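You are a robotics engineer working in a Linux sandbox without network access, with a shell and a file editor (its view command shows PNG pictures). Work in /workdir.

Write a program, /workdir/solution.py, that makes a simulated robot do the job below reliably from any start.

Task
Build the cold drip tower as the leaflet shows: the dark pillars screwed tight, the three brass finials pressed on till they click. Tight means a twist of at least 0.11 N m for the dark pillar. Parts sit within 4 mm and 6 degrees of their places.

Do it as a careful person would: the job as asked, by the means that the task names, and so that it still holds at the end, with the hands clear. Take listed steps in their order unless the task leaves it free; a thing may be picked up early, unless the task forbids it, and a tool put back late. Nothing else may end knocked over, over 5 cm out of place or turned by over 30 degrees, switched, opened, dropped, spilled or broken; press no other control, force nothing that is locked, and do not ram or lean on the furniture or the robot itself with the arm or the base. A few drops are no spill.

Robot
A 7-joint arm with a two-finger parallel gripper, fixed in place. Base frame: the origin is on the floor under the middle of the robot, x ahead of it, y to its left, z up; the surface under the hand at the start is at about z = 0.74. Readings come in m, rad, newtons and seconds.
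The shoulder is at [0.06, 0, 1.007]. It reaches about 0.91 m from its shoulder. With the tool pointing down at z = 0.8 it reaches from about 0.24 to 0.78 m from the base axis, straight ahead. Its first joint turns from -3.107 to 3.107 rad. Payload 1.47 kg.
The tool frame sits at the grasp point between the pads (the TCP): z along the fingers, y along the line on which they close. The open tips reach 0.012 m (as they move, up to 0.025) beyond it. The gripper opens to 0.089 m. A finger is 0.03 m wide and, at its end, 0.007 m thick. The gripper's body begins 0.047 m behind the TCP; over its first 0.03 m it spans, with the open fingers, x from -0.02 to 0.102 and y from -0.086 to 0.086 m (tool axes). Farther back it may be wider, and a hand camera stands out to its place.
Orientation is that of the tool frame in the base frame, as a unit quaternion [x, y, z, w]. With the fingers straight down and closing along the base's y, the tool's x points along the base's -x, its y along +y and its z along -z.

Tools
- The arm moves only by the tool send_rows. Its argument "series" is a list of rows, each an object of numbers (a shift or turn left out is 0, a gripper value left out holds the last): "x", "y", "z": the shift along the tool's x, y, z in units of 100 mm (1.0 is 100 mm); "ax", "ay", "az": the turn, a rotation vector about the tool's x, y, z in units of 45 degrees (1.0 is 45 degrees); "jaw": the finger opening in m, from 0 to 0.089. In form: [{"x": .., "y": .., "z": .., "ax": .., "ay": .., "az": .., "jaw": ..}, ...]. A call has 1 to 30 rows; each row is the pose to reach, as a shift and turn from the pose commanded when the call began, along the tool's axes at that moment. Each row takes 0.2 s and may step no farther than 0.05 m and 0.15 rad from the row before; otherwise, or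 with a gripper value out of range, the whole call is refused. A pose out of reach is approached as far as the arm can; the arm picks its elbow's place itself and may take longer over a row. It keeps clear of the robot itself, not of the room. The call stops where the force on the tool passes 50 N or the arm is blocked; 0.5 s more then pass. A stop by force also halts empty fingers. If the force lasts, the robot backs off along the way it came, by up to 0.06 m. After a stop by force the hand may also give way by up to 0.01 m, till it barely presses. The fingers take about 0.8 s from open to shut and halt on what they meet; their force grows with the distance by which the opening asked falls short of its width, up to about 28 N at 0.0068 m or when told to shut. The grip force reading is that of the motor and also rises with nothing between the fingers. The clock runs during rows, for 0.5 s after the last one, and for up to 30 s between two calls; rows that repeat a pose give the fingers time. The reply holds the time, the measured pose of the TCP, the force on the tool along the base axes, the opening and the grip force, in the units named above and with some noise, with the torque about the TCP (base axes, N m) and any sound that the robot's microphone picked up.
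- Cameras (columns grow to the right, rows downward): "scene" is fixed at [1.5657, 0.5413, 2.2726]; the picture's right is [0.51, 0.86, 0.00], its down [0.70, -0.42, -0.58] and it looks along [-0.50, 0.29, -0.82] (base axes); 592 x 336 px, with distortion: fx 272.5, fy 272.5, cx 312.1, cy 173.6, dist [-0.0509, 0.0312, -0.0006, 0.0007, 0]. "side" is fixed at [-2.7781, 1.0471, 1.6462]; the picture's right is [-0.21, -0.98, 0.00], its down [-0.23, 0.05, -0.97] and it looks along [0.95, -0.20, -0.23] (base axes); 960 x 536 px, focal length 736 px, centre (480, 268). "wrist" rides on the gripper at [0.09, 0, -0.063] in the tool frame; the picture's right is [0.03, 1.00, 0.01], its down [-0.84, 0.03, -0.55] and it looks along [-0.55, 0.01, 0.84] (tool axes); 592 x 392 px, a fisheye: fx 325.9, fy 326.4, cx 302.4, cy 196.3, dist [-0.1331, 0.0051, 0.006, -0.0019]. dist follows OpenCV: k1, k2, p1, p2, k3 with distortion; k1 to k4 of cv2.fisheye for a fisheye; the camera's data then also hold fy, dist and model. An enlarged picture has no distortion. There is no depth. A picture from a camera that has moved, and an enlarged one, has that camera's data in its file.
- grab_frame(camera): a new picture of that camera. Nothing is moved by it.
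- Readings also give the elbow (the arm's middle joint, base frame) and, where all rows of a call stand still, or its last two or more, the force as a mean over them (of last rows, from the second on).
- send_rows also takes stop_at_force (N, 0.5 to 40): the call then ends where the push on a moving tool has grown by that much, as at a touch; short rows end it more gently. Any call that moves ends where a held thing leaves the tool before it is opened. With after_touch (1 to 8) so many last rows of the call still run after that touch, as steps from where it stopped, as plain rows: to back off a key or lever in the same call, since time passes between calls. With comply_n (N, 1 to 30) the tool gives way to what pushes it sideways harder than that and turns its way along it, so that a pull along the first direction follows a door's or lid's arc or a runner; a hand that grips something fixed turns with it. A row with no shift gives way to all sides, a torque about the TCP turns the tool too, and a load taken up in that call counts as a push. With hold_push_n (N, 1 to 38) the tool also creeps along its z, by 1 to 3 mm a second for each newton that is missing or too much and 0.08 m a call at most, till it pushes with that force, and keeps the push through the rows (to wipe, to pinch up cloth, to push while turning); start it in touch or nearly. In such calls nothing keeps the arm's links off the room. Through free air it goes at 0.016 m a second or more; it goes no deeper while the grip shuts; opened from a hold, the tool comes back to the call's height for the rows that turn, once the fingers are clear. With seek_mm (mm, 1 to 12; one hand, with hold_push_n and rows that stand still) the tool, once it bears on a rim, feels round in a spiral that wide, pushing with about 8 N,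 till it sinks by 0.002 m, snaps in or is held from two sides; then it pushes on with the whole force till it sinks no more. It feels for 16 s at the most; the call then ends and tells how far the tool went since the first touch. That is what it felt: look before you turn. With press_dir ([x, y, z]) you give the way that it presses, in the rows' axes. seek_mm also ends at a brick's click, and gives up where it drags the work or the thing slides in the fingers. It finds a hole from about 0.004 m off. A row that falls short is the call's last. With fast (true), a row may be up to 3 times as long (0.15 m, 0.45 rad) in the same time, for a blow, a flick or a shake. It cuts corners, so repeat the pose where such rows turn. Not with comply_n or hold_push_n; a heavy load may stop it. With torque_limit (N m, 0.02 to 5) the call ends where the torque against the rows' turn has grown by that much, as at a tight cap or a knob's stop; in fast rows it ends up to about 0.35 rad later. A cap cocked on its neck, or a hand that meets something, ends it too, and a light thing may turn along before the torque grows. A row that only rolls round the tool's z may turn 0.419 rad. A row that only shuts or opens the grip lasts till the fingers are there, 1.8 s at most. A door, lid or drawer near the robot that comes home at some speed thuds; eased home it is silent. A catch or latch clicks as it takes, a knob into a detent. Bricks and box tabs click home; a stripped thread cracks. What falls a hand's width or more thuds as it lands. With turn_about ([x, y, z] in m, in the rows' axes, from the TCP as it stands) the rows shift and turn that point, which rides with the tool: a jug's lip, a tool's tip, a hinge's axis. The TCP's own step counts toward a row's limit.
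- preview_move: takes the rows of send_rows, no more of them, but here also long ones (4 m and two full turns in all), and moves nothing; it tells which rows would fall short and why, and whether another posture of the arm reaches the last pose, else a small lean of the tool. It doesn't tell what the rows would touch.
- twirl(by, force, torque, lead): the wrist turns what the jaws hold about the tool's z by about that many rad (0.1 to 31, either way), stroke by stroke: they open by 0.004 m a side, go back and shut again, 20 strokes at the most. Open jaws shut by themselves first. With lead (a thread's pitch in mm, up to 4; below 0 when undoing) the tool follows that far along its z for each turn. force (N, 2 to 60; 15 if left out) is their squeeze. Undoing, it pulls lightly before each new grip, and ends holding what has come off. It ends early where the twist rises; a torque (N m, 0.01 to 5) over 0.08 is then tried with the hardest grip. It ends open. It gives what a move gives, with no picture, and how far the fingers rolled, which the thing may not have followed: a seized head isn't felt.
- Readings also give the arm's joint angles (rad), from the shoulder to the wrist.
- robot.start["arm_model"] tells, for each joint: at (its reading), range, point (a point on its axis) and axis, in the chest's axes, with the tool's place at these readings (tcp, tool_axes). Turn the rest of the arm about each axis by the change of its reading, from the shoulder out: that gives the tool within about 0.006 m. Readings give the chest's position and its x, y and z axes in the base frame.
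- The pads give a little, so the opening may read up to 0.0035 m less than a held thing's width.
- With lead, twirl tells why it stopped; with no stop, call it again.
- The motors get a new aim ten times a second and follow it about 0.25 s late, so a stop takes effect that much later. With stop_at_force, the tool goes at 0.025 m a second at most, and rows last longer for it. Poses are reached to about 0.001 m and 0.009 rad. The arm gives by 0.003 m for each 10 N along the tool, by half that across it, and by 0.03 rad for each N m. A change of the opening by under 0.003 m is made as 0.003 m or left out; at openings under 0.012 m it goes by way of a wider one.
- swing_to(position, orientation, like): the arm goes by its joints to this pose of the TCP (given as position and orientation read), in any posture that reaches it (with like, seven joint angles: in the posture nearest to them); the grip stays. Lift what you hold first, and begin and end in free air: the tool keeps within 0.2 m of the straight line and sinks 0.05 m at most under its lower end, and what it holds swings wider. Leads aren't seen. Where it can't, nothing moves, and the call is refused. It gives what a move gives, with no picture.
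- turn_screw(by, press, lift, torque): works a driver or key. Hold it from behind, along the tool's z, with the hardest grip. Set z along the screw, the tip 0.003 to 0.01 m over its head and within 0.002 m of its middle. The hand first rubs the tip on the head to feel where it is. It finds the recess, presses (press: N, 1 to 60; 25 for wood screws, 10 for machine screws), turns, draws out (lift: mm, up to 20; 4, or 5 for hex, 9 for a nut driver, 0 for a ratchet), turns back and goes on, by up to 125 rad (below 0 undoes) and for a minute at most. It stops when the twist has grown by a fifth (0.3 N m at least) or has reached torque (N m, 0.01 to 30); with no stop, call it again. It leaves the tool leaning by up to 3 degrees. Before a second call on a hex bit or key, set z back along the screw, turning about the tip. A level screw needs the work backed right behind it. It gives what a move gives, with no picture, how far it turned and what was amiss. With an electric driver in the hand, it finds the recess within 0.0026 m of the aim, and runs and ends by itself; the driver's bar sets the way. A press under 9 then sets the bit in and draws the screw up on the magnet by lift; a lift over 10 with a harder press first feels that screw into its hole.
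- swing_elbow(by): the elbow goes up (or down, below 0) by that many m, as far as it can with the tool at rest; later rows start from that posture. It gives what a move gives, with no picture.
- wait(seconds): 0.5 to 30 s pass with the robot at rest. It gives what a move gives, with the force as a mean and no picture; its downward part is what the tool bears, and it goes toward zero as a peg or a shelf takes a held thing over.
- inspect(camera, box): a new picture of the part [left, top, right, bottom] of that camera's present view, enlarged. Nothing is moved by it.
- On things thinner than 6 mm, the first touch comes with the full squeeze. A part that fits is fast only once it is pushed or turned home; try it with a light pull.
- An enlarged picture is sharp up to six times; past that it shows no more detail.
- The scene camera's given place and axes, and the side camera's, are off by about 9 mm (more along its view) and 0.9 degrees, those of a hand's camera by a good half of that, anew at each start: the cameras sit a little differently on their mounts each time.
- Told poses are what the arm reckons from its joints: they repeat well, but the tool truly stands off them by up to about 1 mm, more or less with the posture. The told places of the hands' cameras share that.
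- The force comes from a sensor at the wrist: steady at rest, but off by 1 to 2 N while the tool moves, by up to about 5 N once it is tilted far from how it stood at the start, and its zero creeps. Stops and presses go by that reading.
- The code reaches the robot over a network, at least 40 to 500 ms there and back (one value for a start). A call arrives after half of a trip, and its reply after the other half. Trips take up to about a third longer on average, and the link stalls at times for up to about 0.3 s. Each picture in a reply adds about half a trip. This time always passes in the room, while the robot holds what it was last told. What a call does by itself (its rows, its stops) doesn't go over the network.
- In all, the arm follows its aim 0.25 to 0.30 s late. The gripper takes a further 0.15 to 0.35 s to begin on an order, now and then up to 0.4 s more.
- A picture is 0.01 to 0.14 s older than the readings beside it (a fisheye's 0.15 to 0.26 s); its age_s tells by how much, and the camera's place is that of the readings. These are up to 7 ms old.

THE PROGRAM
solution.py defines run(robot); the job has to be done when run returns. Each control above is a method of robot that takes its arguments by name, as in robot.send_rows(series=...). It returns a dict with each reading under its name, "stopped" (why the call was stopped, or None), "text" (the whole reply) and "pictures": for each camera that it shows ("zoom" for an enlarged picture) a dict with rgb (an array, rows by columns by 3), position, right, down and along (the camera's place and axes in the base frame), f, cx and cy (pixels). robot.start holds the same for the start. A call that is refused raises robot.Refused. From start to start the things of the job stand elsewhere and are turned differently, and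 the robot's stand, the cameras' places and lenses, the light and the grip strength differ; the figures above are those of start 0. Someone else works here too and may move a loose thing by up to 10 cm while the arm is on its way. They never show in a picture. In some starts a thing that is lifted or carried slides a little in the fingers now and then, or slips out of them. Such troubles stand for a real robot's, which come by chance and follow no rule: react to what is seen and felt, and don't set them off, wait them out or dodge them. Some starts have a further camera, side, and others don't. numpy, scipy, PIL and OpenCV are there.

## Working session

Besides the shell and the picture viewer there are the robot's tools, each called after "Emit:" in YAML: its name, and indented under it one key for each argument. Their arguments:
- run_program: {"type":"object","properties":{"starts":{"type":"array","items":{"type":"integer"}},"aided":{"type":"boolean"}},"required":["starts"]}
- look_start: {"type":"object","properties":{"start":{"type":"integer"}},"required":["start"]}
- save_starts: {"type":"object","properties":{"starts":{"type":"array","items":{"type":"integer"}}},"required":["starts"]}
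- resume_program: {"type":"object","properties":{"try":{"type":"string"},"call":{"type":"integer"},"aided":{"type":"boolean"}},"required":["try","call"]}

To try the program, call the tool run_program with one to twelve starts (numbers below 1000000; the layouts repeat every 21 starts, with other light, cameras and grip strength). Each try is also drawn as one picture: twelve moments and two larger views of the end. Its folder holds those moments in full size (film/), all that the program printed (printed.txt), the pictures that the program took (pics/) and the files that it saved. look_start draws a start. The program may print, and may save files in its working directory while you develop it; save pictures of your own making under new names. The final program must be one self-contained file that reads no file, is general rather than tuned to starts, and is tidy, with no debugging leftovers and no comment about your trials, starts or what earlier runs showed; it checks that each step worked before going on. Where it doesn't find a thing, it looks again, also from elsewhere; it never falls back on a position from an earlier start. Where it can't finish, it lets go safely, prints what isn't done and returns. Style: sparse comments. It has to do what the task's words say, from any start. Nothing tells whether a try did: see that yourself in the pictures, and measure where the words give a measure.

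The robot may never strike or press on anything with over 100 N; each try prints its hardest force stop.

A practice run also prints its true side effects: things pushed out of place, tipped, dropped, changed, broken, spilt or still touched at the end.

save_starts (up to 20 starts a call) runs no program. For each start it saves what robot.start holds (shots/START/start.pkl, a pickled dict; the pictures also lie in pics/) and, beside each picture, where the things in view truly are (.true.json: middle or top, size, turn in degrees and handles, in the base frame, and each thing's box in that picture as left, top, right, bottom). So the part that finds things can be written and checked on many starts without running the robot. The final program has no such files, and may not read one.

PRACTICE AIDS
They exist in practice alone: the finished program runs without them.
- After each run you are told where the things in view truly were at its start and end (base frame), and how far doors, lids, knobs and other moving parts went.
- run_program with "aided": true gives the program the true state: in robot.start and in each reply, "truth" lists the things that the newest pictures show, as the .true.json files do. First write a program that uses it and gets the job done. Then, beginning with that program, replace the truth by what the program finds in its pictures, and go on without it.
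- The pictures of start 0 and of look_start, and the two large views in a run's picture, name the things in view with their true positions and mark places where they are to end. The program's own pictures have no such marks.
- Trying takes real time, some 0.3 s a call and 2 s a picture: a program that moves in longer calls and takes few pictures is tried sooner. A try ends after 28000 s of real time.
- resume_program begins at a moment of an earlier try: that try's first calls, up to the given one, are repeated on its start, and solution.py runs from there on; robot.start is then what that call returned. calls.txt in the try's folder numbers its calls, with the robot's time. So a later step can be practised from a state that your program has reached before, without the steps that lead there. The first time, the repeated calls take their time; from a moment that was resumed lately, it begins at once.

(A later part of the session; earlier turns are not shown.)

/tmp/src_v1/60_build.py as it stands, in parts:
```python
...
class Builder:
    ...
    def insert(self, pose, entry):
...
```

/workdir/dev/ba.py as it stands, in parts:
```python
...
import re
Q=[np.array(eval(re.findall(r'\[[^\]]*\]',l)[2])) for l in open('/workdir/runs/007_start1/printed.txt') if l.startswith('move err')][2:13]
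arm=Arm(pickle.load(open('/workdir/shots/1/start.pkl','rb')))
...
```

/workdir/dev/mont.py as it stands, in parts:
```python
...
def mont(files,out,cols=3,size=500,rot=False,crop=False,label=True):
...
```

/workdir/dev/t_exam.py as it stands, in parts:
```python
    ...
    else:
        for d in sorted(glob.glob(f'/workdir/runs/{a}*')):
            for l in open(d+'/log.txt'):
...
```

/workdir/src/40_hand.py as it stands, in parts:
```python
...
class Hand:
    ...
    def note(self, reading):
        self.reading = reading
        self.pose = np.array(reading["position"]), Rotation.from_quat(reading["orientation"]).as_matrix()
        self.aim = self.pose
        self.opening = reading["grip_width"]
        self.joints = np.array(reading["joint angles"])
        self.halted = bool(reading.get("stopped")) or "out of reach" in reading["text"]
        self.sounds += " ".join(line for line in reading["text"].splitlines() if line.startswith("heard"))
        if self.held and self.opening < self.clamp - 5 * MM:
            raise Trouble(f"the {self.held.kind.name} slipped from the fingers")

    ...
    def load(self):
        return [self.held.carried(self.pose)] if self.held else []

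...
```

View /workdir/runs/045_start103/film.png

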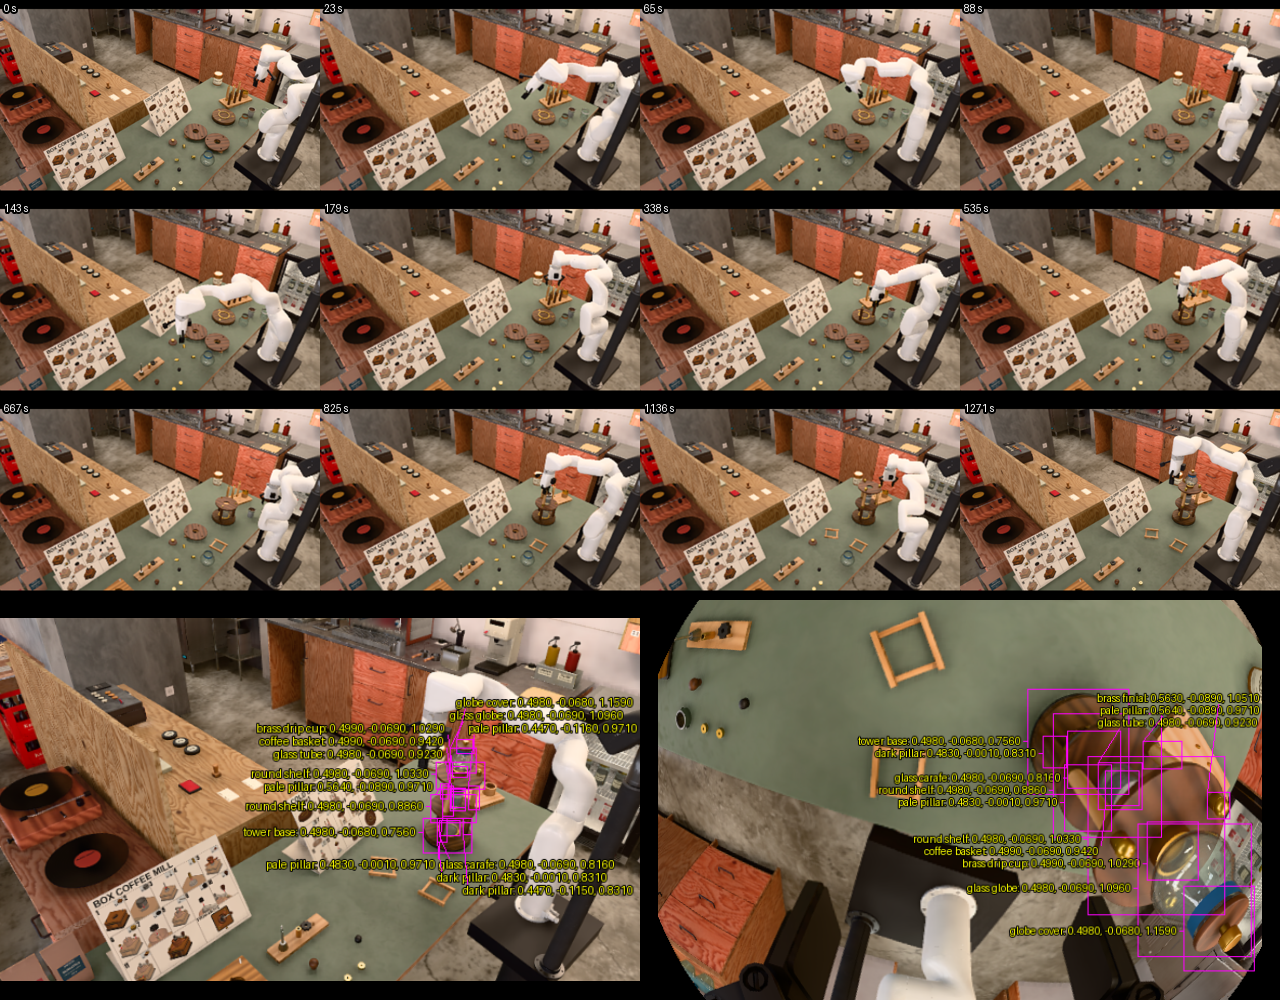

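```bash
cd /workdir && ls runs/045_start103 runs/045_start103/film; head -5 runs/045_start103/calls.txt; tail -3 runs/045_start103/calls.txt; cat dev/mont.py
```

```text
runs/045_start103:
calls.txt
film
film.png
pics
printed.txt
solution.py

runs/045_start103/film:
00_0s.png
01_23s.png
02_65s.png
03_88s.png
04_143s.png
05_179s.png
06_338s.png
07_535s.png
08_667s.png
09_825s.png
10_1136s.png
11_1271s.png
1 0.9 s send_rows
2 4.5 s swing_to
3 5.3 s send_rows
4 5.4 s grab_frame
5 7.5 s swing_to
602 1268.5 s send_rows
603 1268.6 s inspect
604 1271.0 s swing_to
import sys,cv2,numpy as np
def mont(files,out,cols=3,size=500,rot=False,crop=False,label=True):
    ims=[]
    for f in files:
        im=cv2.imread(f) if isinstance(f,str) else f
        if rot: im=im[::-1,::-1].copy()
        h,w=im.shape[:2]
        if crop and w>h: im=im[:,(w-h)//2:(w+h)//2]; h,w=im.shape[:2]
        k=size/w; im=cv2.resize(im,(size,int(h*k)),interpolation=cv2.INTER_AREA if k<1 else cv2.INTER_CUBIC)
        if label and isinstance(f,str): cv2.putText(im,'/'.join(f.split('/')[-2:])[-44:-4],(3,14),0,0.45,(0,255,255),1)
        ims.append(im)
    H=max(i.shape[0] for i in ims); rows=(len(ims)+cols-1)//cols
    M=np.zeros((rows*H,cols*size,3),np.uint8)
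    for i,im in enumerate(ims): M[i//cols*H:i//cols*H+im.shape[0],i%cols*size:(i%cols+1)*size]=im
    cv2.imwrite(out,M)
if __name__=='__main__':
    out,cols,size,flags=sys.argv[1:5]
    mont(sys.argv[5:],out,int(cols),int(size),'r' in flags,'c' in flags,'n' not in flags)
```

```bash
cd /workdir && ls runs/046_start113/pics | wc -l; ls runs/046_start113/pics | tr '\n' ' ' | cut -c1-3000; echo; ls runs/045_start103/pics | wc -l;  ls runs/045_start103/pics | tail -30 | tr '\n' ' '; echo; cat dev/pic.py; grep -n twirl runs/046_start113/calls.txt
```

```text
622
000_scene.json 000_scene.png 000_side.json 000_side.png 000_wrist.json 000_wrist.png 006_wrist.json 006_wrist.png 010_wrist.json 010_wrist.png 013_wrist.json 013_wrist.png 017_wrist.json 017_wrist.png 021_wrist.json 021_wrist.png 024_wrist.json 024_wrist.png 028_wrist.json 028_wrist.png 032_wrist.json 032_wrist.png 035_wrist.json 035_wrist.png 039_wrist.json 039_wrist.png 044_zoom.json 044_zoom.png 048_zoom.json 048_zoom.png 052_zoom.json 052_zoom.png 056_zoom.json 056_zoom.png 059_zoom.json 059_zoom.png 063_zoom.json 063_zoom.png 067_wrist.json 067_wrist.png 071_wrist.json 071_wrist.png 074_wrist.json 074_wrist.png 078_wrist.json 078_wrist.png 082_wrist.json 082_wrist.png 086_wrist.json 086_wrist.png 089_wrist.json 089_wrist.png 093_wrist.json 093_wrist.png 097_wrist.json 097_wrist.png 1002_wrist.json 1002_wrist.png 1006_wrist.json 1006_wrist.png 1009_wrist.json 1009_wrist.png 100_wrist.json 100_wrist.png 1012_wrist.json 1012_wrist.png 1015_wrist.json 1015_wrist.png 1019_wrist.json 1019_wrist.png 1023_wrist.json 1023_wrist.png 1026_wrist.json 1026_wrist.png 1029_wrist.json 1029_wrist.png 1033_wrist.json 1033_wrist.png 1036_wrist.json 1036_wrist.png 1040_zoom.json 1040_zoom.png 1044_zoom.json 1044_zoom.png 1049_zoom.json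 1049_zoom.png 104_zoom.json 104_zoom.png 1054_zoom.json 1054_zoom.png 1060_zoom.json 1060_zoom.png 1065_zoom.json 1065_zoom.png 1070_zoom.json 1070_zoom.png 1075_zoom.json 1075_zoom.png 107_zoom.json 107_zoom.png 1080_zoom.json 1080_zoom.png 1083_zoom.json 1083_zoom.png 1086_zoom.json 1086_zoom.png 1089_zoom.json 1089_zoom.png 1093_zoom.json 1093_zoom.png 1096_zoom.json 1096_zoom.png 1099_zoom.json 1099_zoom.png 1102_zoom.json 1102_zoom.png 1105_zoom.json 1105_zoom.png 1109_zoom.json 1109_zoom.png 1112_zoom.json 1112_zoom.png 1115_zoom.json 1115_zoom.png 1118_zoom.json 1118_zoom.png 111_zoom.json 111_zoom.png 1121_zoom.json 1121_zoom.png 1124_zoom.json 1124_zoom.png 1127_zoom.json 1127_zoom.png 1131_wrist.json 1131_wrist.png 1134_wrist.json 1134_wrist.png 1137_wrist.json 1137_wrist.png 1140_wrist.json 1140_wrist.png 1144_wrist.json 1144_wrist.png 1147_wrist.json 1147_wrist.png 1150_wrist.json 1150_wrist.png 1153_wrist.json 1153_wrist.png 1156_wrist.json 1156_wrist.png 1160_wrist.json 1160_wrist.png 1163_wrist.json 1163_wrist.png 1166_wrist.json 1166_wrist.png 1169_wrist.json 1169_wrist.png 116_zoom.json 116_zoom.png 1173_wrist.json 1173_wrist.png 1176_wrist.json 1176_wrist.png 1181_wrist.json 1181_wrist.png 1184_wrist.json 1184_wrist.png 1188_wrist.json 1188_wrist.png 1192_wrist.json 1192_wrist.png 1195_wrist.json 1195_wrist.png 1198_wrist.json 1198_wrist.png 1202_wrist.json 1202_wrist.png 1206_wrist.json 1206_wrist.png 1209_wrist.json 1209_wrist.png 1212_wrist.json 1212_wrist.png 1215_wrist.json 1215_wrist.png 1218_wrist.json 1218_wrist.png 121_zoom.json 121_zoom.png 1221_wrist.json 1221_wrist.png 1226_wrist.json 1226_wrist.png 1230_zoom.json 1230_zoom.png 1233_zoom.json 1233_zoom.png 1236_zoom.json 1236_zoom.png 1239_zoom.json 

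220
549_zoom.json 549_zoom.png 551_zoom.json 551_zoom.png 571_zoom.json 571_zoom.png 582_zoom.json 582_zoom.png 584_zoom.json 584_zoom.png 592_zoom.json 592_zoom.png 597_zoom.json 597_zoom.png 608_zoom.json 608_zoom.png 610_zoom.json 610_zoom.png 621_zoom.json 621_zoom.png 626_zoom.json 626_zoom.png 637_zoom.json 637_zoom.png 639_zoom.json 639_zoom.png 641_zoom.json 641_zoom.png 651_zoom.json 651_zoom.png 
import sys,glob,pickle,cv2
sys.path.insert(0,'/workdir/dev')
from mont import mont
# pic.py cols size run:call ...   (overlay if there is one, else the raw picture)
ims=[]
for a in sys.argv[3:]:
    if ':' in a: r,a=a.split(':')
    n=int(a); d=glob.glob(f'/workdir/runs/{r}')[0]; f=glob.glob(f'{d}/v{n:04d}*')
    if not f: n=max(k for k in [int(x[-8:-4]) for x in glob.glob(f'{d}/p*.pkl')] if k<=n)
    im=cv2.imread(f[-1]) if f else cv2.imdecode(pickle.load(open(f'{d}/p{n:04d}.pkl','rb'))['rgb'],1)[...,::-1].copy()
    h,w=im.shape[:2]
    if h>w: im=cv2.copyMakeBorder(im,0,0,0,h-w,0)
    cv2.putText(im,f'{r} {n}',(4,22),0,0.8,(0,255,255),2); ims.append(im)
mont(ims,'/tmp/a.png',int(sys.argv[1]),int(sys.argv[2]))
137:137 321.3 s twirl
138:138 344.3 s twirl
164:164 457.0 s twirl
165:165 480.3 s twirl
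192:192 589.2 s twirl
193:193 611.6 s twirl
```

View /workdir/runs/046_start113/film.png

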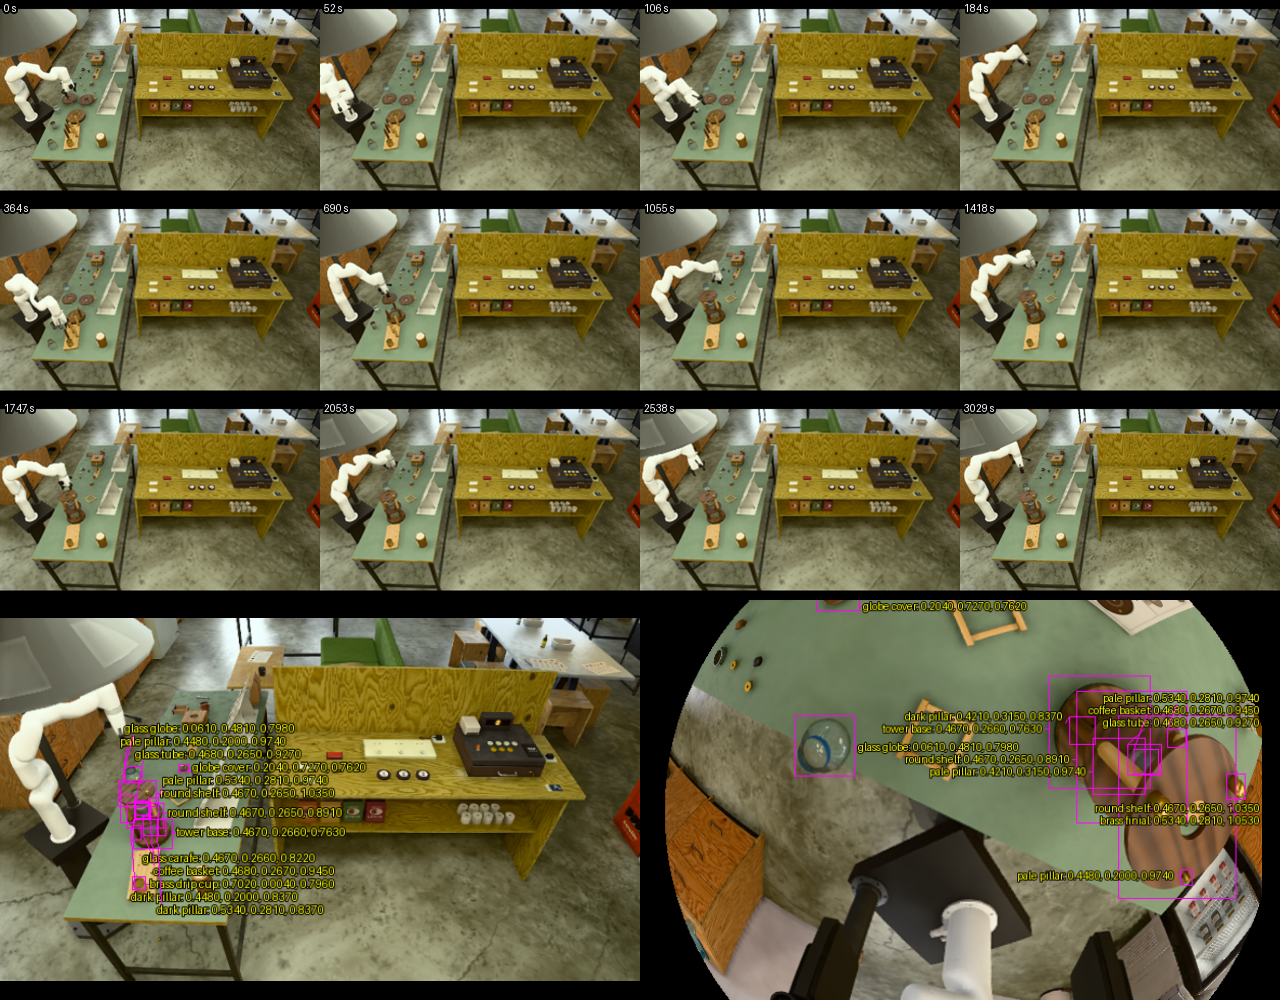

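```bash
cd /workdir && cat > dev/upic.py <<'E'
import sys,glob,json,cv2
sys.path.insert(0,'/workdir/dev')
from mont import mont
# upic.py run first last cols size : the program's own pictures of an unaided try
r,a,b,cols,size=sys.argv[1],*map(int,sys.argv[2:6])
fs=sorted((int(f.split('/')[-1].split('_')[0]),f) for f in glob.glob(f'/workdir/runs/{r}/pics/*.png'))
ims=[]
for n,f in fs:
    if a<=n<=b:
        im=cv2.imread(f); h,w=im.shape[:2]; s=max(h,w)
        im=cv2.resize(cv2.copyMakeBorder(im,0,s-h,0,s-w,0),(size,size),interpolation=cv2.INTER_AREA)
        j=json.load(open(f[:-3]+'json'))
        cv2.putText(im,f"{n} "+' '.join(f'{x:.2f}' for x in j['position']),(3,13),0,0.42,(0,255,255),1); ims.append(im)
print(len(ims)); mont(ims,'/tmp/a.png',cols,size)
E
cat runs/046_start113/pics/044_zoom.json | cut -c1-600; python3 dev/upic.py 046_start113 420 620 7 220
```

```text
{"position": [0.4337, 0.2244, 1.1934], "right": [0.5699, -0.8213, -0.0288], "down": [-0.8171, -0.5699, 0.0874], "along": [-0.0882, -0.0264, -0.9958], "f": 1118.7, "cx": 295.1, "cy": 533.6, "age_s": 0.256}
45
```

View /tmp/a.png

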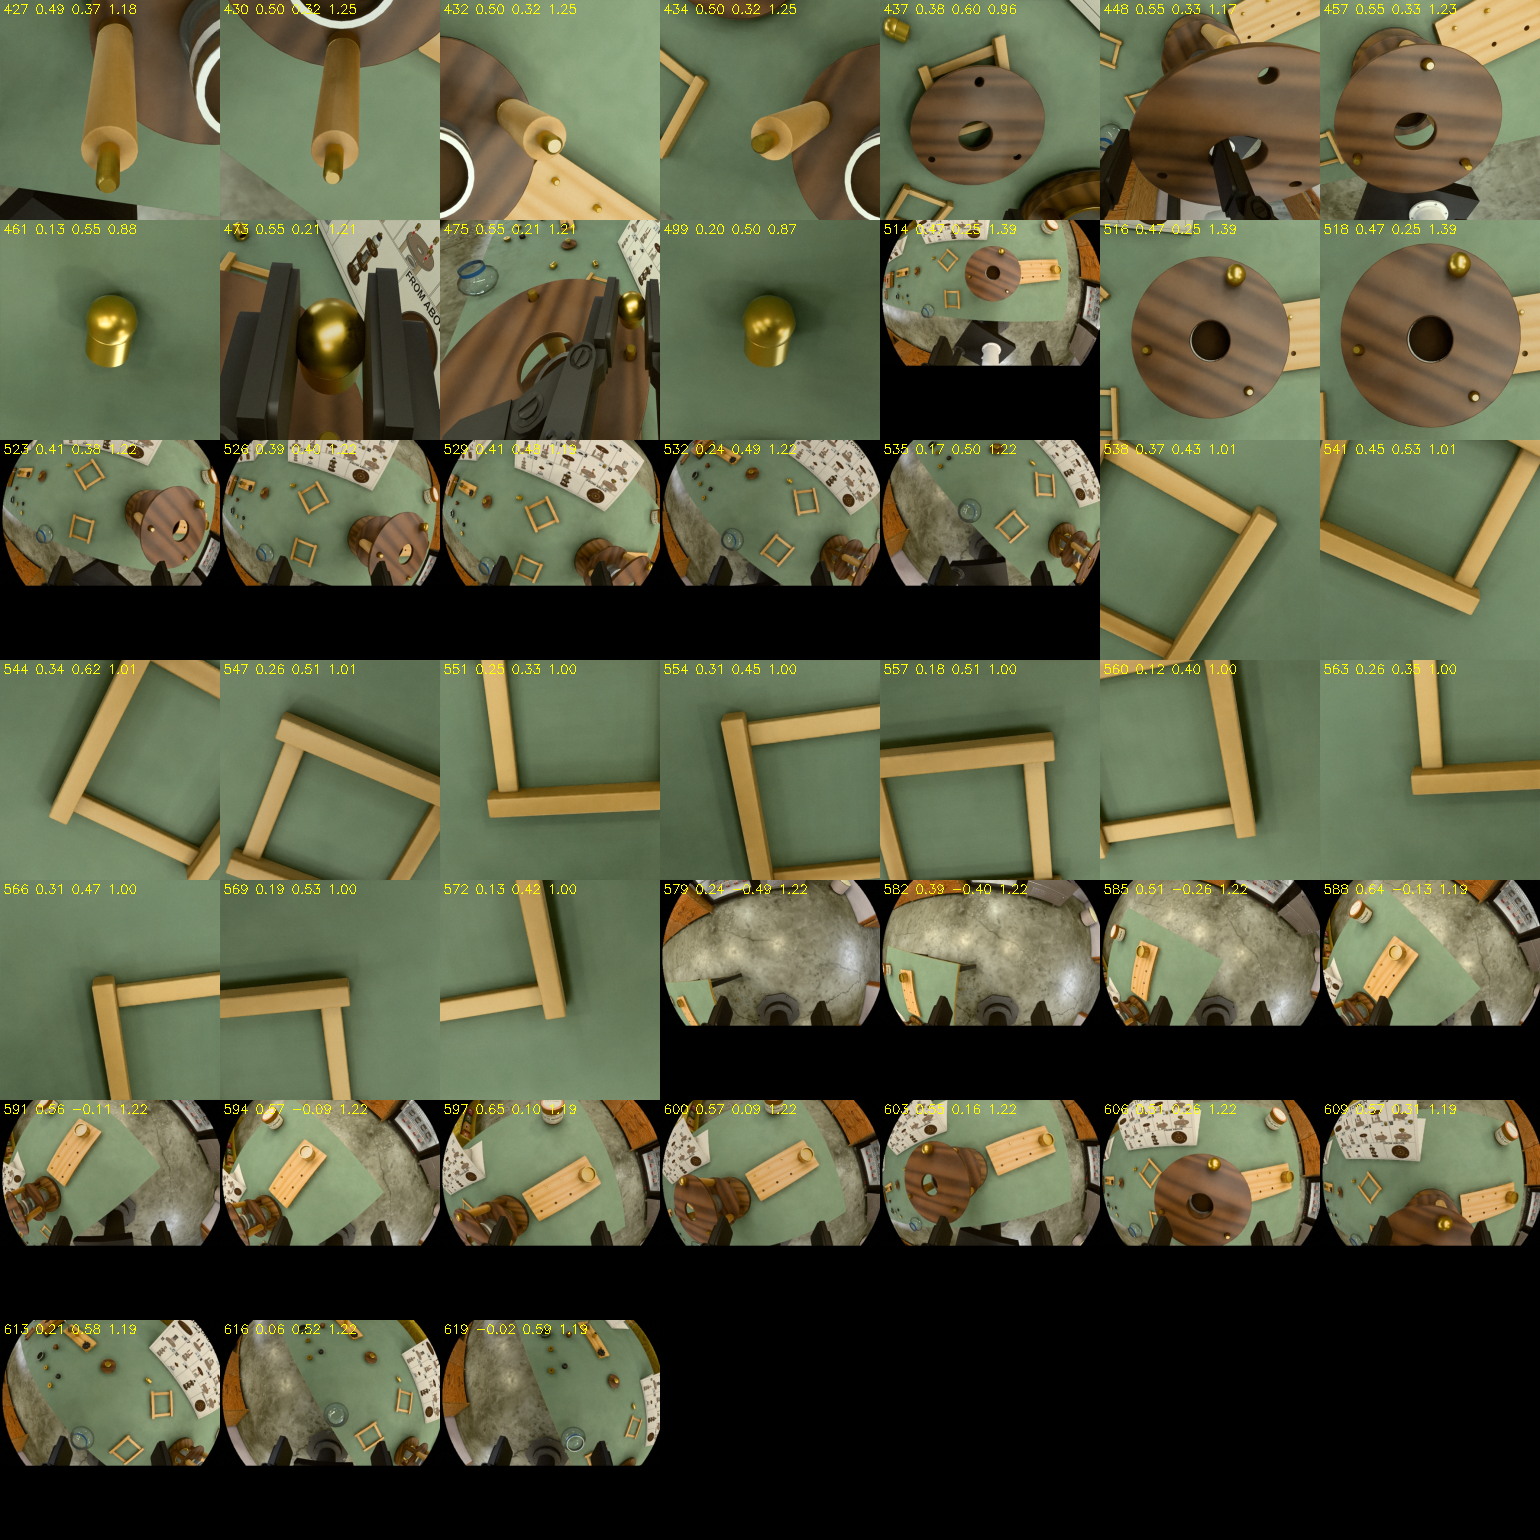

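```bash
cd /workdir && python3 - <<'E'
import glob
r='046_start113'
pics=sorted(int(f.split('/')[-1].split('_')[0]) for f in glob.glob(f'runs/{r}/pics/*.png'))
pics=[p for p in pics if p]
L=[l.split() for l in open(f'runs/{r}/calls.txt')]
pc=[int(l[0]) for l in L if l[3] in('inspect','grab_frame')]
m=dict(zip(pics,pc)); print(len(pics),len(pc),m[499],m[514])
for l in L[m[499]-2:m[514]]: print(*l)
E
cat dev/hooks.py
```

```text
308 308 452 467
451 1125.7 s send_rows
452 1126.2 s inspect
453 1129.8 s send_rows
454 1131.2 s swing_to
455 1133.6 s send_rows
456 1135.9 s send_rows
457 1137.9 s send_rows
458 1140.6 s send_rows
459 1145.2 s send_rows
460 1149.1 s send_rows
461 1150.6 s send_rows
462 1152.5 s send_rows
463 1154.2 s send_rows
464 1156.4 s send_rows
465 1161.0 s swing_to
466 1162.1 s send_rows
467 1162.5 s grab_frame

# ======== practice hooks
import pickle, time, traceback, os
np.set_printoptions(suppress=True, linewidth=200)
_f = lambda v, k=1e3, n=1: str(np.round(np.asarray(v, float) * k, n).tolist()).replace(' ', '')
class _Robot:
    def __init__(s, r): s.r = r; s.start = r.start; s.Refused = r.Refused; s.n = 0; s.truth = r.start.get('truth'); s.log = open('log.txt', 'w')
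    def __getattr__(s, name):
        def call(**k):
            s.n += 1
            r = getattr(s.r, name)(**k)
            if r.get('truth'): s.truth = r['truth']
            who = '>'.join(f.name for f in traceback.extract_stack()[:-1] if f.name in _NAMES)[-44:]
            if name == 'preview_move' and ('short by' in r['text']): _say('  preview', s.n, r['text'][:160])
            if 'position' in r:
                std = ('time_s', 'position', 'orientation', 'force', 'torque', 'grip_', 'joint', 'elbow', 'chest', 'mean force', 'truth')
                extra = ' '.join(l for l in r['text'].split('\n') if not l.startswith(std))
                opts = {a: b for a, b in k.items() if a not in ('series', 'press_dir', 'position', 'orientation', 'like')}
                print(f"#{s.n} {r['time_s']:.0f}s {who} {name if name != 'send_rows' else len(k['series'])} {opts or ''} p{_f(r['position'])} F{_f(r.get('mean force', r['force']), 1)} T{_f(r['torque'], 1, 2)} w{r['grip_width']*1e3:.1f} q{_f(r['joint angles'], 1)} {extra[:260]}", file=s.log, flush=True)
                if name == 'twirl' or 'heard' in extra or 'reach' in extra or (r['stopped'] and 'stop_at_force' not in k): _say('  ' + name, s.n, k.get('hold_push_n', ''), _f(r['force'], 1), extra[:120])
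            return r
        return call
_NAMES = {n for c in (Builder, Eye, Hand) for n in vars(c)} - {'build', 'install', 'follow', 'line'}
_R = None; _plain = Eye.view
def _say(*a):
    print(*a, file=_R.log, flush=True)
def _draw(v, parts, name):
    im = np.asarray(v.picture['rgb'])[..., ::-1].copy(); im[v.clear < 0.5, 0] = 120
    for p in parts:
        for u in outline(p, v, 3)[0][0]:
            if abs(u).max() < 5000: cv2.circle(im, tuple(int(x) for x in np.round(u * 8)), 7, (255, 0, 255), -1, cv2.LINE_AA, 3)
    cv2.imwrite(f'v{_R.n:04d}_{name}.jpg', im)
def _wrap(cls, name, after):
    old = getattr(cls, name)
    def new(self, *a, **k):
        pre = copy.deepcopy(a[0].foot) if a and isinstance(a[0], Part) else copy.copy(getattr(getattr(self, 'hand', None), 'held', None))
        r = old(self, *a, **k); after(self, r, pre, *a); return r
    setattr(cls, name, new)
def _view(s, v, pre, p):
    s.last = v; v.file = os.path.abspath(f'p{_R.n:04d}.pkl')
    q = dict(p); q['rgb'] = cv2.imencode('.png', p['rgb'])[1]
    pickle.dump(dict(q, pose=s.hand.pose, jaw=s.hand.opening, q=s.hand.joints, mount=s.mount, state=_state(s.room, s, s.hand)), open(f'p{_R.n:04d}.pkl', 'wb'))
_short = lambda p: p.kind.name.split()[0 if 'pillar' in p.kind.name else -1]
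_last = [0]; _refine = refine
def refine(*a, **k):
    r = _refine(*a, **k); _last[0] = r.score; return r
_D = lambda p: p and (round(float(p.score), 2), _f(p.middle, 1e3, 0), int(np.degrees(p.tilt)))
def _seek(s, r, pre, *a):
    _say('  seek', _R.n, 'done')
def _strays(s, r, pre, *a):
    _say('  strays', _R.n, [_D(p) for p in r])
_views = []; _hunt = hunt
def hunt(p, v, *a):
    r = _hunt(p, v, *a); _views[:] = [v, r]; return r
def _examine(s, r, pre, p, *a):
    _draw(s.last, [r] if r else _views[1][:1] if _views else [], 'exam_' + _short(p)); _say('  examine', _R.n, _short(p), _D(p), '->', _D(r), '' if r or not _views else [_D(x) for x in _views[1][:1]]); _views.clear()
def _confirm(s, r, pre, p, *a):
    _draw(s.last, [r or p], 'see_' + _short(p)); _say('  confirm', _R.n, _short(p), r and (round(float(r.score), 2), _f(r.middle), 'moved', _f(r.foot - pre), 'axis', _f(r.axis, 1, 3)))
def _measure(s, r, pre, p, *a):
    r, p = bool(r), r or p.placed(p.foot, score=_last[0])
    _draw(s.last, [p], 'tower_' + _short(p)); _say('  measure', _R.n, _short(p), r, round(float(p.score), 2), _f(p.foot), 'moved', _f(p.foot - pre), 'axis', _f(p.axis[:2], 1, 3), 'spin', _f(bearing(p.axes[:, 0]), 57.3))
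def _held(s, r, pre, *a):
    h = s.hand.held; _draw(s.last, [h.carried(s.hand.pose)], 'held_' + _short(h)); _say('  held', _R.n, _short(h), round(float(h.score), 2), 'foot moved', _f(h.foot - pre.foot), 'turned', _f(turn_of(h.axes @ pre.axes.T), 1, 3))
def _stock(s, r, pre, *a):
    _say('  stock', [(_short(p), round(float(p.score), 2), _f(p.middle[:2], 1e3, 0)) for p in s.room.loose])
def _cal(s, r, pre, *a):
    _say('  cal', len(a[1]), _f(s.mount), 'base', _f(r.foot), round(r.size * 1e3, 4))
_P = lambda p: p and (p.kind.name, p.size, p.foot, p.axes, p.score)
_K = {k.name: k for k in KIT + [BASE]}
_U = lambda t: t and Part(_K[t[0]], *t[1:])
def _state(room, eye, hand):
    return dict(table=room.table, fixtures=room.fixtures, loose=[_P(p) for p in room.loose], tower=[_P(p) for p in room.tower], mount=eye.mount, neutral=eye.neutral, held=_P(hand.held), aim=hand.aim, n=_R.n, homes=[_P(p) for p in room.homes], stations=[(pose, os.path.basename(v.file)) for pose, v in eye.stations])
for _n, _a in (('view', _view), ('confirm', _confirm), ('measure', _measure), ('measure_held', _held), ('take_stock', _stock), ('seek', _seek), ('strays', _strays), ('examine', _examine), ('calibrate', _cal)): _wrap(Eye, _n, _a)
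_grasp = Builder.grasp
def _grasped(s, p, pose, w):
    h = p.seen_from(pose); lean = angle_between(pose[1][:, 2], -UP); pitch = np.arctan2(h.axis[0], -h.axis[2])
    if lean > 0.2 or p.lying and p.kind is not FINIAL: _say('  grasp', _R.n, _short(p), f'lean {lean:.2f} pitch {pitch:.2f} w {w*1e3:.0f}')
    return _grasp(s, p, pose, w)
Builder.grasp = _grasped
_note = Hand.note
def _noted(s, r):
    try: _note(s, r)
    except Trouble:
        p = s.load[0]; _say('  SLIP', _R.n, _short(p), f'h {(p.bottom - s.room.table)*1e3:.0f} d {norm((p.foot - s.room.tower[0].foot)[:2])*1e3:.0f} w {s.opening*1e3:.0f}'); raise
Hand.note = _noted
_al = Builder.aligned
def _aligned(s, t):
    s.hand.goal = _al(s, t); return s.hand.goal
Builder.aligned = _aligned
_feel = Hand.feel
def _felt(s, *a, **k):
    r = _feel(s, *a, **k)
    if traceback.extract_stack()[-2].name == 'lower': _say('  lowered', _R.n, r, _f(s.pose[0] - s.goal[0]), 'F', _f(s.reading['force'], 1))
    return r
Hand.feel = _felt
_init = Trouble.__init__
def _trouble(s, *a): _init(s, *a); _say('  TROUBLE', _R.n, *a)
Trouble.__init__ = _trouble
class _Stop(BaseException): pass
_install = Builder.install
def _inst(s, seat):
    k = len(s.room.tower)
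    pickle.dump(_state(s.room, s.eye, s.hand), open(f'state{k}.pkl', 'wb')); _say(f'STEP {k} {seat.kind.name} after call {_R.n} cpu {time.process_time():.0f}')
    if k > _LAST: raise _Stop
    return _install(s, seat)
Builder.install = _inst
_run = run
def run(robot):
    global _R
    _R = _Robot(robot)
    try:
        if _RESUME:
            st = pickle.load(open(_RESUME, 'rb')); first = pickle.load(open(os.path.dirname(_RESUME) + '/start.pkl', 'rb')); now = _R.start; _R.start = first
            pickle.dump(first, open('start.pkl', 'wb'))
            def survey(eye):
                room, hand = eye.room, eye.hand; hand.note(now); _R.n = st['n']
                room.table, room.fixtures, room.loose, room.tower = st['table'], st['fixtures'], [_U(p) for p in st['loose']], [_U(p) for p in st['tower']]
                eye.mount, eye.neutral, hand.held, hand.aim = st['mount'], st['neutral'], _U(st['held']), st['aim']; eye.lens.remount(eye.mount)
                room.homes = [_U(p) for p in st['homes']]
                for pose, name in st['stations']:
                    p = pickle.load(open(os.path.dirname(_RESUME) + '/' + name, 'rb')); pickle.dump(p, open(name, 'wb')); p['rgb'] = cv2.imdecode(p['rgb'], 1)
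                    keep = hand.pose, hand.opening; hand.pose, hand.opening = p['pose'], p['jaw']; eye.stations.append((pose, _plain(eye, p))); hand.pose, hand.opening = keep; eye.stations[-1][1].file = name
            Eye.survey = survey
        else:
            pickle.dump(dict(robot.start), open('start.pkl', 'wb'))
        _run(_R); _say('END', _R.n); pickle.dump(_R.grab_frame(camera='scene').get('truth'), open('end.pkl', 'wb'))
    except _Stop: pass
    except Exception: _say(traceback.format_exc()); print(traceback.format_exc().splitlines()[-1])
```

```bash
cd /workdir && cat > solution.py <<'E'
def run(robot):
    print(robot.start["text"][:900])
E
```

```text
(no output)
```

Emit:
resume_program:
  try: "046_start113"
  call: 459

```text
start 113: the program ran to its end; ended at 1145 s after 0 calls; force stops 0; side effects: drip finial is still touched; picture: runs/047_start113/film.png
truly, at the start (base frame, m): tower base middle [0.468, 0.266, 0.763], turned -77.0 degrees; glass carafe middle [0.573, -0.098, 0.793], turned -122.0 degrees; round shelf middle [0.193, 0.403, 0.764], turned 149.0 degrees; round shelf middle [0.37, 0.496, 0.764], turned -26.0 degrees; glass tube middle [0.257, 0.204, 0.789], turned -111.0 degrees; coffee basket middle [0.399, 0.052, 0.781], turned 35.0 degrees; pale pillar middle [0.588, 0.198, 0.844], turned 108.0 degrees; pale pillar middle [0.613, 0.111, 0.844], turned -51.0 degrees; pale pillar middle [0.682, 0.098, 0.844], turned -173.0 degrees; brass drip cup middle [0.702, 0.004, 0.796], turned 90.0 degrees; glass globe middle [0.061, 0.481, 0.798], turned -24.0 degrees; globe cover middle [0.204, 0.727, 0.762], turned 169.0 degrees; dark pillar middle [0.537, 0.132, 0.828], turned -125.0 degrees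; dark pillar middle [0.58, 0.087, 0.828], turned 176.0 degrees; dark pillar middle [0.623, 0.043, 0.828], turned -134.0 degrees; brass finial middle [0.205, 0.607, 0.755], turned 85.0 degrees
truly, at the end (base frame, m): tower base middle [0.467, 0.266, 0.763], turned -77.0 degrees; glass carafe middle [0.467, 0.266, 0.822], turned -103.0 degrees; round shelf middle [0.467, 0.265, 0.891], turned 44.0 degrees; round shelf middle [0.467, 0.265, 1.035], turned -76.0 degrees; glass tube middle [0.468, 0.265, 0.927], turned -131.0 degrees; coffee basket middle [0.468, 0.267, 0.945], turned 63.0 degrees; pale pillar middle [0.448, 0.2, 0.974], turned 128.0 degrees; pale pillar middle [0.421, 0.315, 0.974], turned -21.0 degrees; pale pillar middle [0.534, 0.281, 0.974], turned -153.0 degrees; brass drip cup middle [0.702, 0.004, 0.796], turned 90.0 degrees; glass globe middle [0.061, 0.481, 0.798], turned -24.0 degrees; globe cover middle [0.204, 0.727, 0.762], turned 169.0 degrees; dark pillar middle [0.448, 0.2, 0.837], turned 177.0 degrees; dark pillar middle [0.534, 0.281, 0.837], turned 122.0 degrees; dark pillar middle [0.421, 0.315, 0.837], turned -126.0 degrees; brass finial middle [0.327, 0.404, 0.794], turned 95.0 degrees
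time_s: 1145.2
position: [0.3209, 0.391, 0.8128]
orientation: [-0.532, 0.834, 0.078, 0.125]
force: [0.5, 0.9, -1.2]
torque: [-0.11, 0.07, 0.01]
grip_width: 0.0196
grip_force: 27.9
joint angles: [1.203, 0.145, -0.199, 2.492, 0.283, 0.22, 2.751]
elbow: [0.103, 0.0829, 1.2888]
joints allow a turn about the tool's z of: [0.349, -6.283]
chest position: [0.0001, 0.0001, 1.007]
chest axes: [[1.0, 0.0, 0.0], [0.0, 1.0, 0.0], [0.0, 0.0, 1.0]]
```

Emit:
resume_program:
  try: "046_start113"
  call: 460

```text
start 113: the program ran to its end; ended at 1149 s after 0 calls; force stops 0; side effects: drip finial is still touched; picture: runs/048_start113/film.png
truly, at the start (base frame, m): tower base middle [0.468, 0.266, 0.763], turned -77.0 degrees; glass carafe middle [0.573, -0.098, 0.793], turned -122.0 degrees; round shelf middle [0.193, 0.403, 0.764], turned 149.0 degrees; round shelf middle [0.37, 0.496, 0.764], turned -26.0 degrees; glass tube middle [0.257, 0.204, 0.789], turned -111.0 degrees; coffee basket middle [0.399, 0.052, 0.781], turned 35.0 degrees; pale pillar middle [0.588, 0.198, 0.844], turned 108.0 degrees; pale pillar middle [0.613, 0.111, 0.844], turned -51.0 degrees; pale pillar middle [0.682, 0.098, 0.844], turned -173.0 degrees; brass drip cup middle [0.702, 0.004, 0.796], turned 90.0 degrees; glass globe middle [0.061, 0.481, 0.798], turned -24.0 degrees; globe cover middle [0.204, 0.727, 0.762], turned 169.0 degrees; dark pillar middle [0.537, 0.132, 0.828], turned -125.0 degrees; dark pillar middle [0.58, 0.087, 0.828], turned 176.0 degrees; dark pillar middle [0.623, 0.043, 0.828], turned -134.0 degrees; brass finial middle [0.205, 0.607, 0.755], turned 85.0 degrees
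truly, at the end (base frame, m): tower base middle [0.467, 0.266, 0.763], turned -77.0 degrees; glass carafe middle [0.467, 0.266, 0.822], turned -103.0 degrees; round shelf middle [0.467, 0.265, 0.891], turned 44.0 degrees; round shelf middle [0.467, 0.265, 1.035], turned -76.0 degrees; glass tube middle [0.468, 0.265, 0.927], turned -131.0 degrees; coffee basket middle [0.468, 0.267, 0.945], turned 63.0 degrees; pale pillar middle [0.448, 0.2, 0.974], turned 128.0 degrees; pale pillar middle [0.421, 0.315, 0.974], turned -21.0 degrees; pale pillar middle [0.534, 0.281, 0.974], turned -153.0 degrees; brass drip cup middle [0.702, 0.004, 0.796], turned 90.0 degrees; glass globe middle [0.061, 0.481, 0.798], turned -24.0 degrees; globe cover middle [0.204, 0.727, 0.762], turned 169.0 degrees; dark pillar middle [0.448, 0.2, 0.837], turned 177.0 degrees; dark pillar middle [0.534, 0.281, 0.837], turned 122.0 degrees; dark pillar middle [0.421, 0.315, 0.837], turned -126.0 degrees; brass finial middle [0.326, 0.403, 1.136], turned 94.0 degrees
time_s: 1149.1
position: [0.32, 0.3905, 1.1549]
orientation: [-0.532, 0.834, 0.078, 0.125]
force: [0.4, 1.0, -1.2]
torque: [-0.12, 0.04, 0.01]
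grip_width: 0.0196
grip_force: 27.9
joint angles: [1.176, -0.25, -0.182, 1.852, -0.007, 1.243, 3.002]
elbow: [0.06, -0.0241, 1.3038]
joints allow a turn about the tool's z of: [0.0, -6.283]
chest position: [0.0001, 0.0002, 1.007]
chest axes: [[1.0, 0.0, 0.0], [0.0, 1.0, -0.0001], [0.0, 0.0001, 1.0]]
```

```bash
cd /workdir && cp dev/final_v2.py solution.py
```

```text
(no output)
```

```bash
cd /workdir && cat > solution.py <<'E'
def run(robot):
    print(robot.start["text"][:1100])
E
```

```text
(no output)
```

Emit:
resume_program:
  try: "046_start113"
  call: 461

```text
start 113: the program ran to its end; ended at 1151 s after 0 calls; force stops 0; side effects: drip finial is still touched; picture: runs/049_start113/film.png
truly, at the start (base frame, m): tower base middle [0.468, 0.266, 0.763], turned -77.0 degrees; glass carafe middle [0.573, -0.098, 0.793], turned -122.0 degrees; round shelf middle [0.193, 0.403, 0.764], turned 149.0 degrees; round shelf middle [0.37, 0.496, 0.764], turned -26.0 degrees; glass tube middle [0.257, 0.204, 0.789], turned -111.0 degrees; coffee basket middle [0.399, 0.052, 0.781], turned 35.0 degrees; pale pillar middle [0.588, 0.198, 0.844], turned 108.0 degrees; pale pillar middle [0.613, 0.111, 0.844], turned -51.0 degrees; pale pillar middle [0.682, 0.098, 0.844], turned -173.0 degrees; brass drip cup middle [0.702, 0.004, 0.796], turned 90.0 degrees; glass globe middle [0.061, 0.481, 0.798], turned -24.0 degrees; globe cover middle [0.204, 0.727, 0.762], turned 169.0 degrees; dark pillar middle [0.537, 0.132, 0.828], turned -125.0 degrees; dark pillar middle [0.58, 0.087, 0.828], turned 176.0 degrees; dark pillar middle [0.623, 0.043, 0.828], turned -134.0 degrees; brass finial middle [0.205, 0.607, 0.755], turned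 85.0 degrees
truly, at the end (base frame, m): tower base middle [0.467, 0.266, 0.763], turned -77.0 degrees; glass carafe middle [0.467, 0.266, 0.822], turned -103.0 degrees; round shelf middle [0.467, 0.265, 0.891], turned 44.0 degrees; round shelf middle [0.467, 0.265, 1.035], turned -76.0 degrees; glass tube middle [0.468, 0.265, 0.927], turned -131.0 degrees; coffee basket middle [0.468, 0.267, 0.945], turned 63.0 degrees; pale pillar middle [0.448, 0.2, 0.974], turned 128.0 degrees; pale pillar middle [0.421, 0.315, 0.974], turned -21.0 degrees; pale pillar middle [0.534, 0.281, 0.974], turned -153.0 degrees; brass drip cup middle [0.702, 0.004, 0.796], turned 90.0 degrees; glass globe middle [0.061, 0.481, 0.798], turned -24.0 degrees; globe cover middle [0.204, 0.727, 0.762], turned 169.0 degrees; dark pillar middle [0.448, 0.2, 0.837], turned 177.0 degrees; dark pillar middle [0.534, 0.281, 0.837], turned 122.0 degrees; dark pillar middle [0.421, 0.315, 0.837], turned -126.0 degrees; brass finial middle [0.326, 0.403, 1.136], turned 112.0 degrees
time_s: 1150.5
position: [0.3204, 0.3908, 1.1551]
orientation: [-0.532, 0.834, 0.078, 0.125]
force: [0.4, 0.7, -1.1]
mean force: [0.39, 0.76, -1.06]
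torque: [-0.08, 0.06, 0.01]
grip_width: 0.0192
grip_force: 27.4
joint angles: [1.176, -0.248, -0.182, 1.85, -0.007, 1.241, 3.002]
elbow: [0.0599, -0.0238, 1.3039]
joints allow a turn about the tool's z of: [0.0, -6.283]
chest position: [0.0001, 0.0001, 1.007]
chest axes: [[1.0, 0.0, 0.0], [0.0, 1.0, 0.0], [0.0, 0.0, 1.0]]
```

```bash
cd /workdir && cp dev/final_v2.py solution.py; grep -h "SLIP" runs/0[234]*/log.txt | awk '{print $3, $5, $7}' | sort | uniq | awk '{a[$1]=a[$1]" "$2"/"$3} END{for(k in a) print k":"a[k]}'
```

```text
finial: 101/164 159/190 185/196 213/253 245/238 284/242 29/430 316/177 334/153 39/336 39/370 40/191
shelf: 148/197 190/4 22/233 242/2 249/8 327/1 349/196 397/1 41/265 46/342 63/181 65/176 80/182
basket: 40/172 41/262 44/205 50/180
dark: 129/67 52/67 67/63 78/62 86/289 99/62
tube: 40/211 64/181
globe: 28/442 60/194
cup: 101/362 50/374 53/320 60/330 99/320
pale: 119/125 258/64 40/112 47/150
cover: 30/407 33/456 40/266
carafe: 41/238 66/100
```

```bash
cd /workdir && python3 dev/upic.py 045_start103 540 700 6 250
```

```text
15
```

View /tmp/a.png

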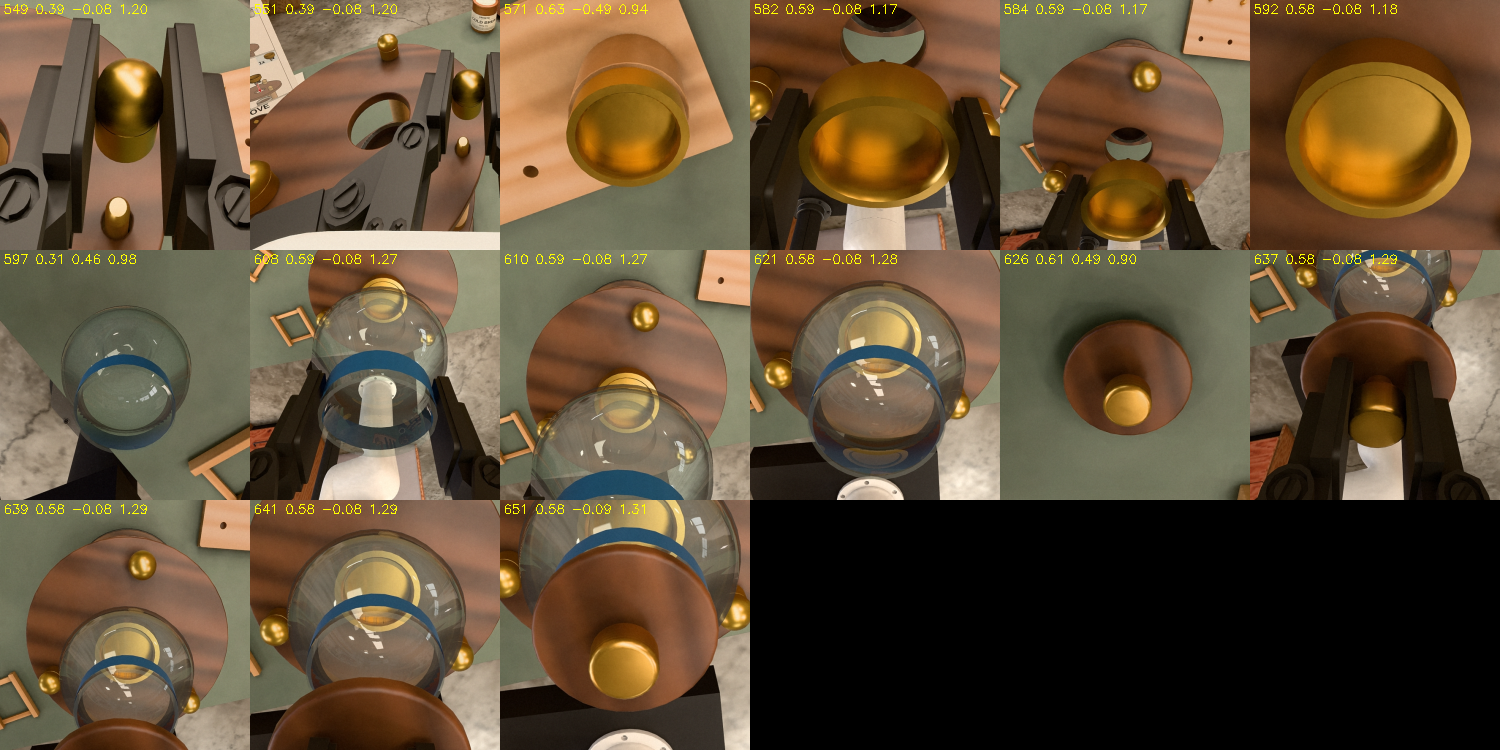

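```bash
cd /workdir && cat > dev/tops.py <<'E'
import sys,glob,cv2
sys.path.insert(0,'/workdir/dev')
from mont import mont
ims=[]
for d in [d for a in sys.argv[1:] for d in sorted(glob.glob(f'/workdir/runs/{a}*'))]:
    if 'is built' not in open(d+'/printed.txt').read(): continue
    fs=sorted((int(f.split('/')[-1].split('_')[0]),f) for f in glob.glob(d+'/pics/*.png'))
    im=cv2.imread(fs[-3][1]); h,w=im.shape[:2]; s=max(h,w)
    im=cv2.resize(cv2.copyMakeBorder(im,0,s-h,0,s-w,0),(300,300),interpolation=cv2.INTER_AREA)
    cv2.putText(im,d.split('/')[-1],(3,16),0,0.55,(0,255,255),2); ims.append(im)
    late=[n for n,f in fs if 'wrist' in f and n>125]
    print(d.split('/')[-1],'whole wrist pictures after the survey:',late)
mont(ims,'/tmp/a.png',4,300)
E
python3 dev/tops.py 045 046
```

```text
045_start103 whole wrist pictures after the survey: []
045_start104 whole wrist pictures after the survey: [170]
045_start105 whole wrist pictures after the survey: []
045_start106 whole wrist pictures after the survey: []
045_start107 whole wrist pictures after the survey: [513, 536, 545, 548, 551, 554, 557]
045_start108 whole wrist pictures after the survey: []
046_start109 whole wrist pictures after the survey: [250, 275, 282, 285, 288, 291, 294]
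046_start110 whole wrist pictures after the survey: []
046_start111 whole wrist pictures after the survey: [255, 263, 266, 269, 272, 275, 582, 658]
046_start112 whole wrist pictures after the survey: [349, 356, 359, 362, 365, 368, 541, 568, 574, 577, 580, 583, 586, 655, 698, 703, 707, 710, 713, 716, 836, 843, 846, 849, 852, 855]
046_start114 whole wrist pictures after the survey: [278, 323, 328, 331, 335, 338, 341, 612, 620, 623, 626, 629, 632, 672]
046_start115 whole wrist pictures after the survey: [372, 489, 494, 497, 500, 503, 506]
```

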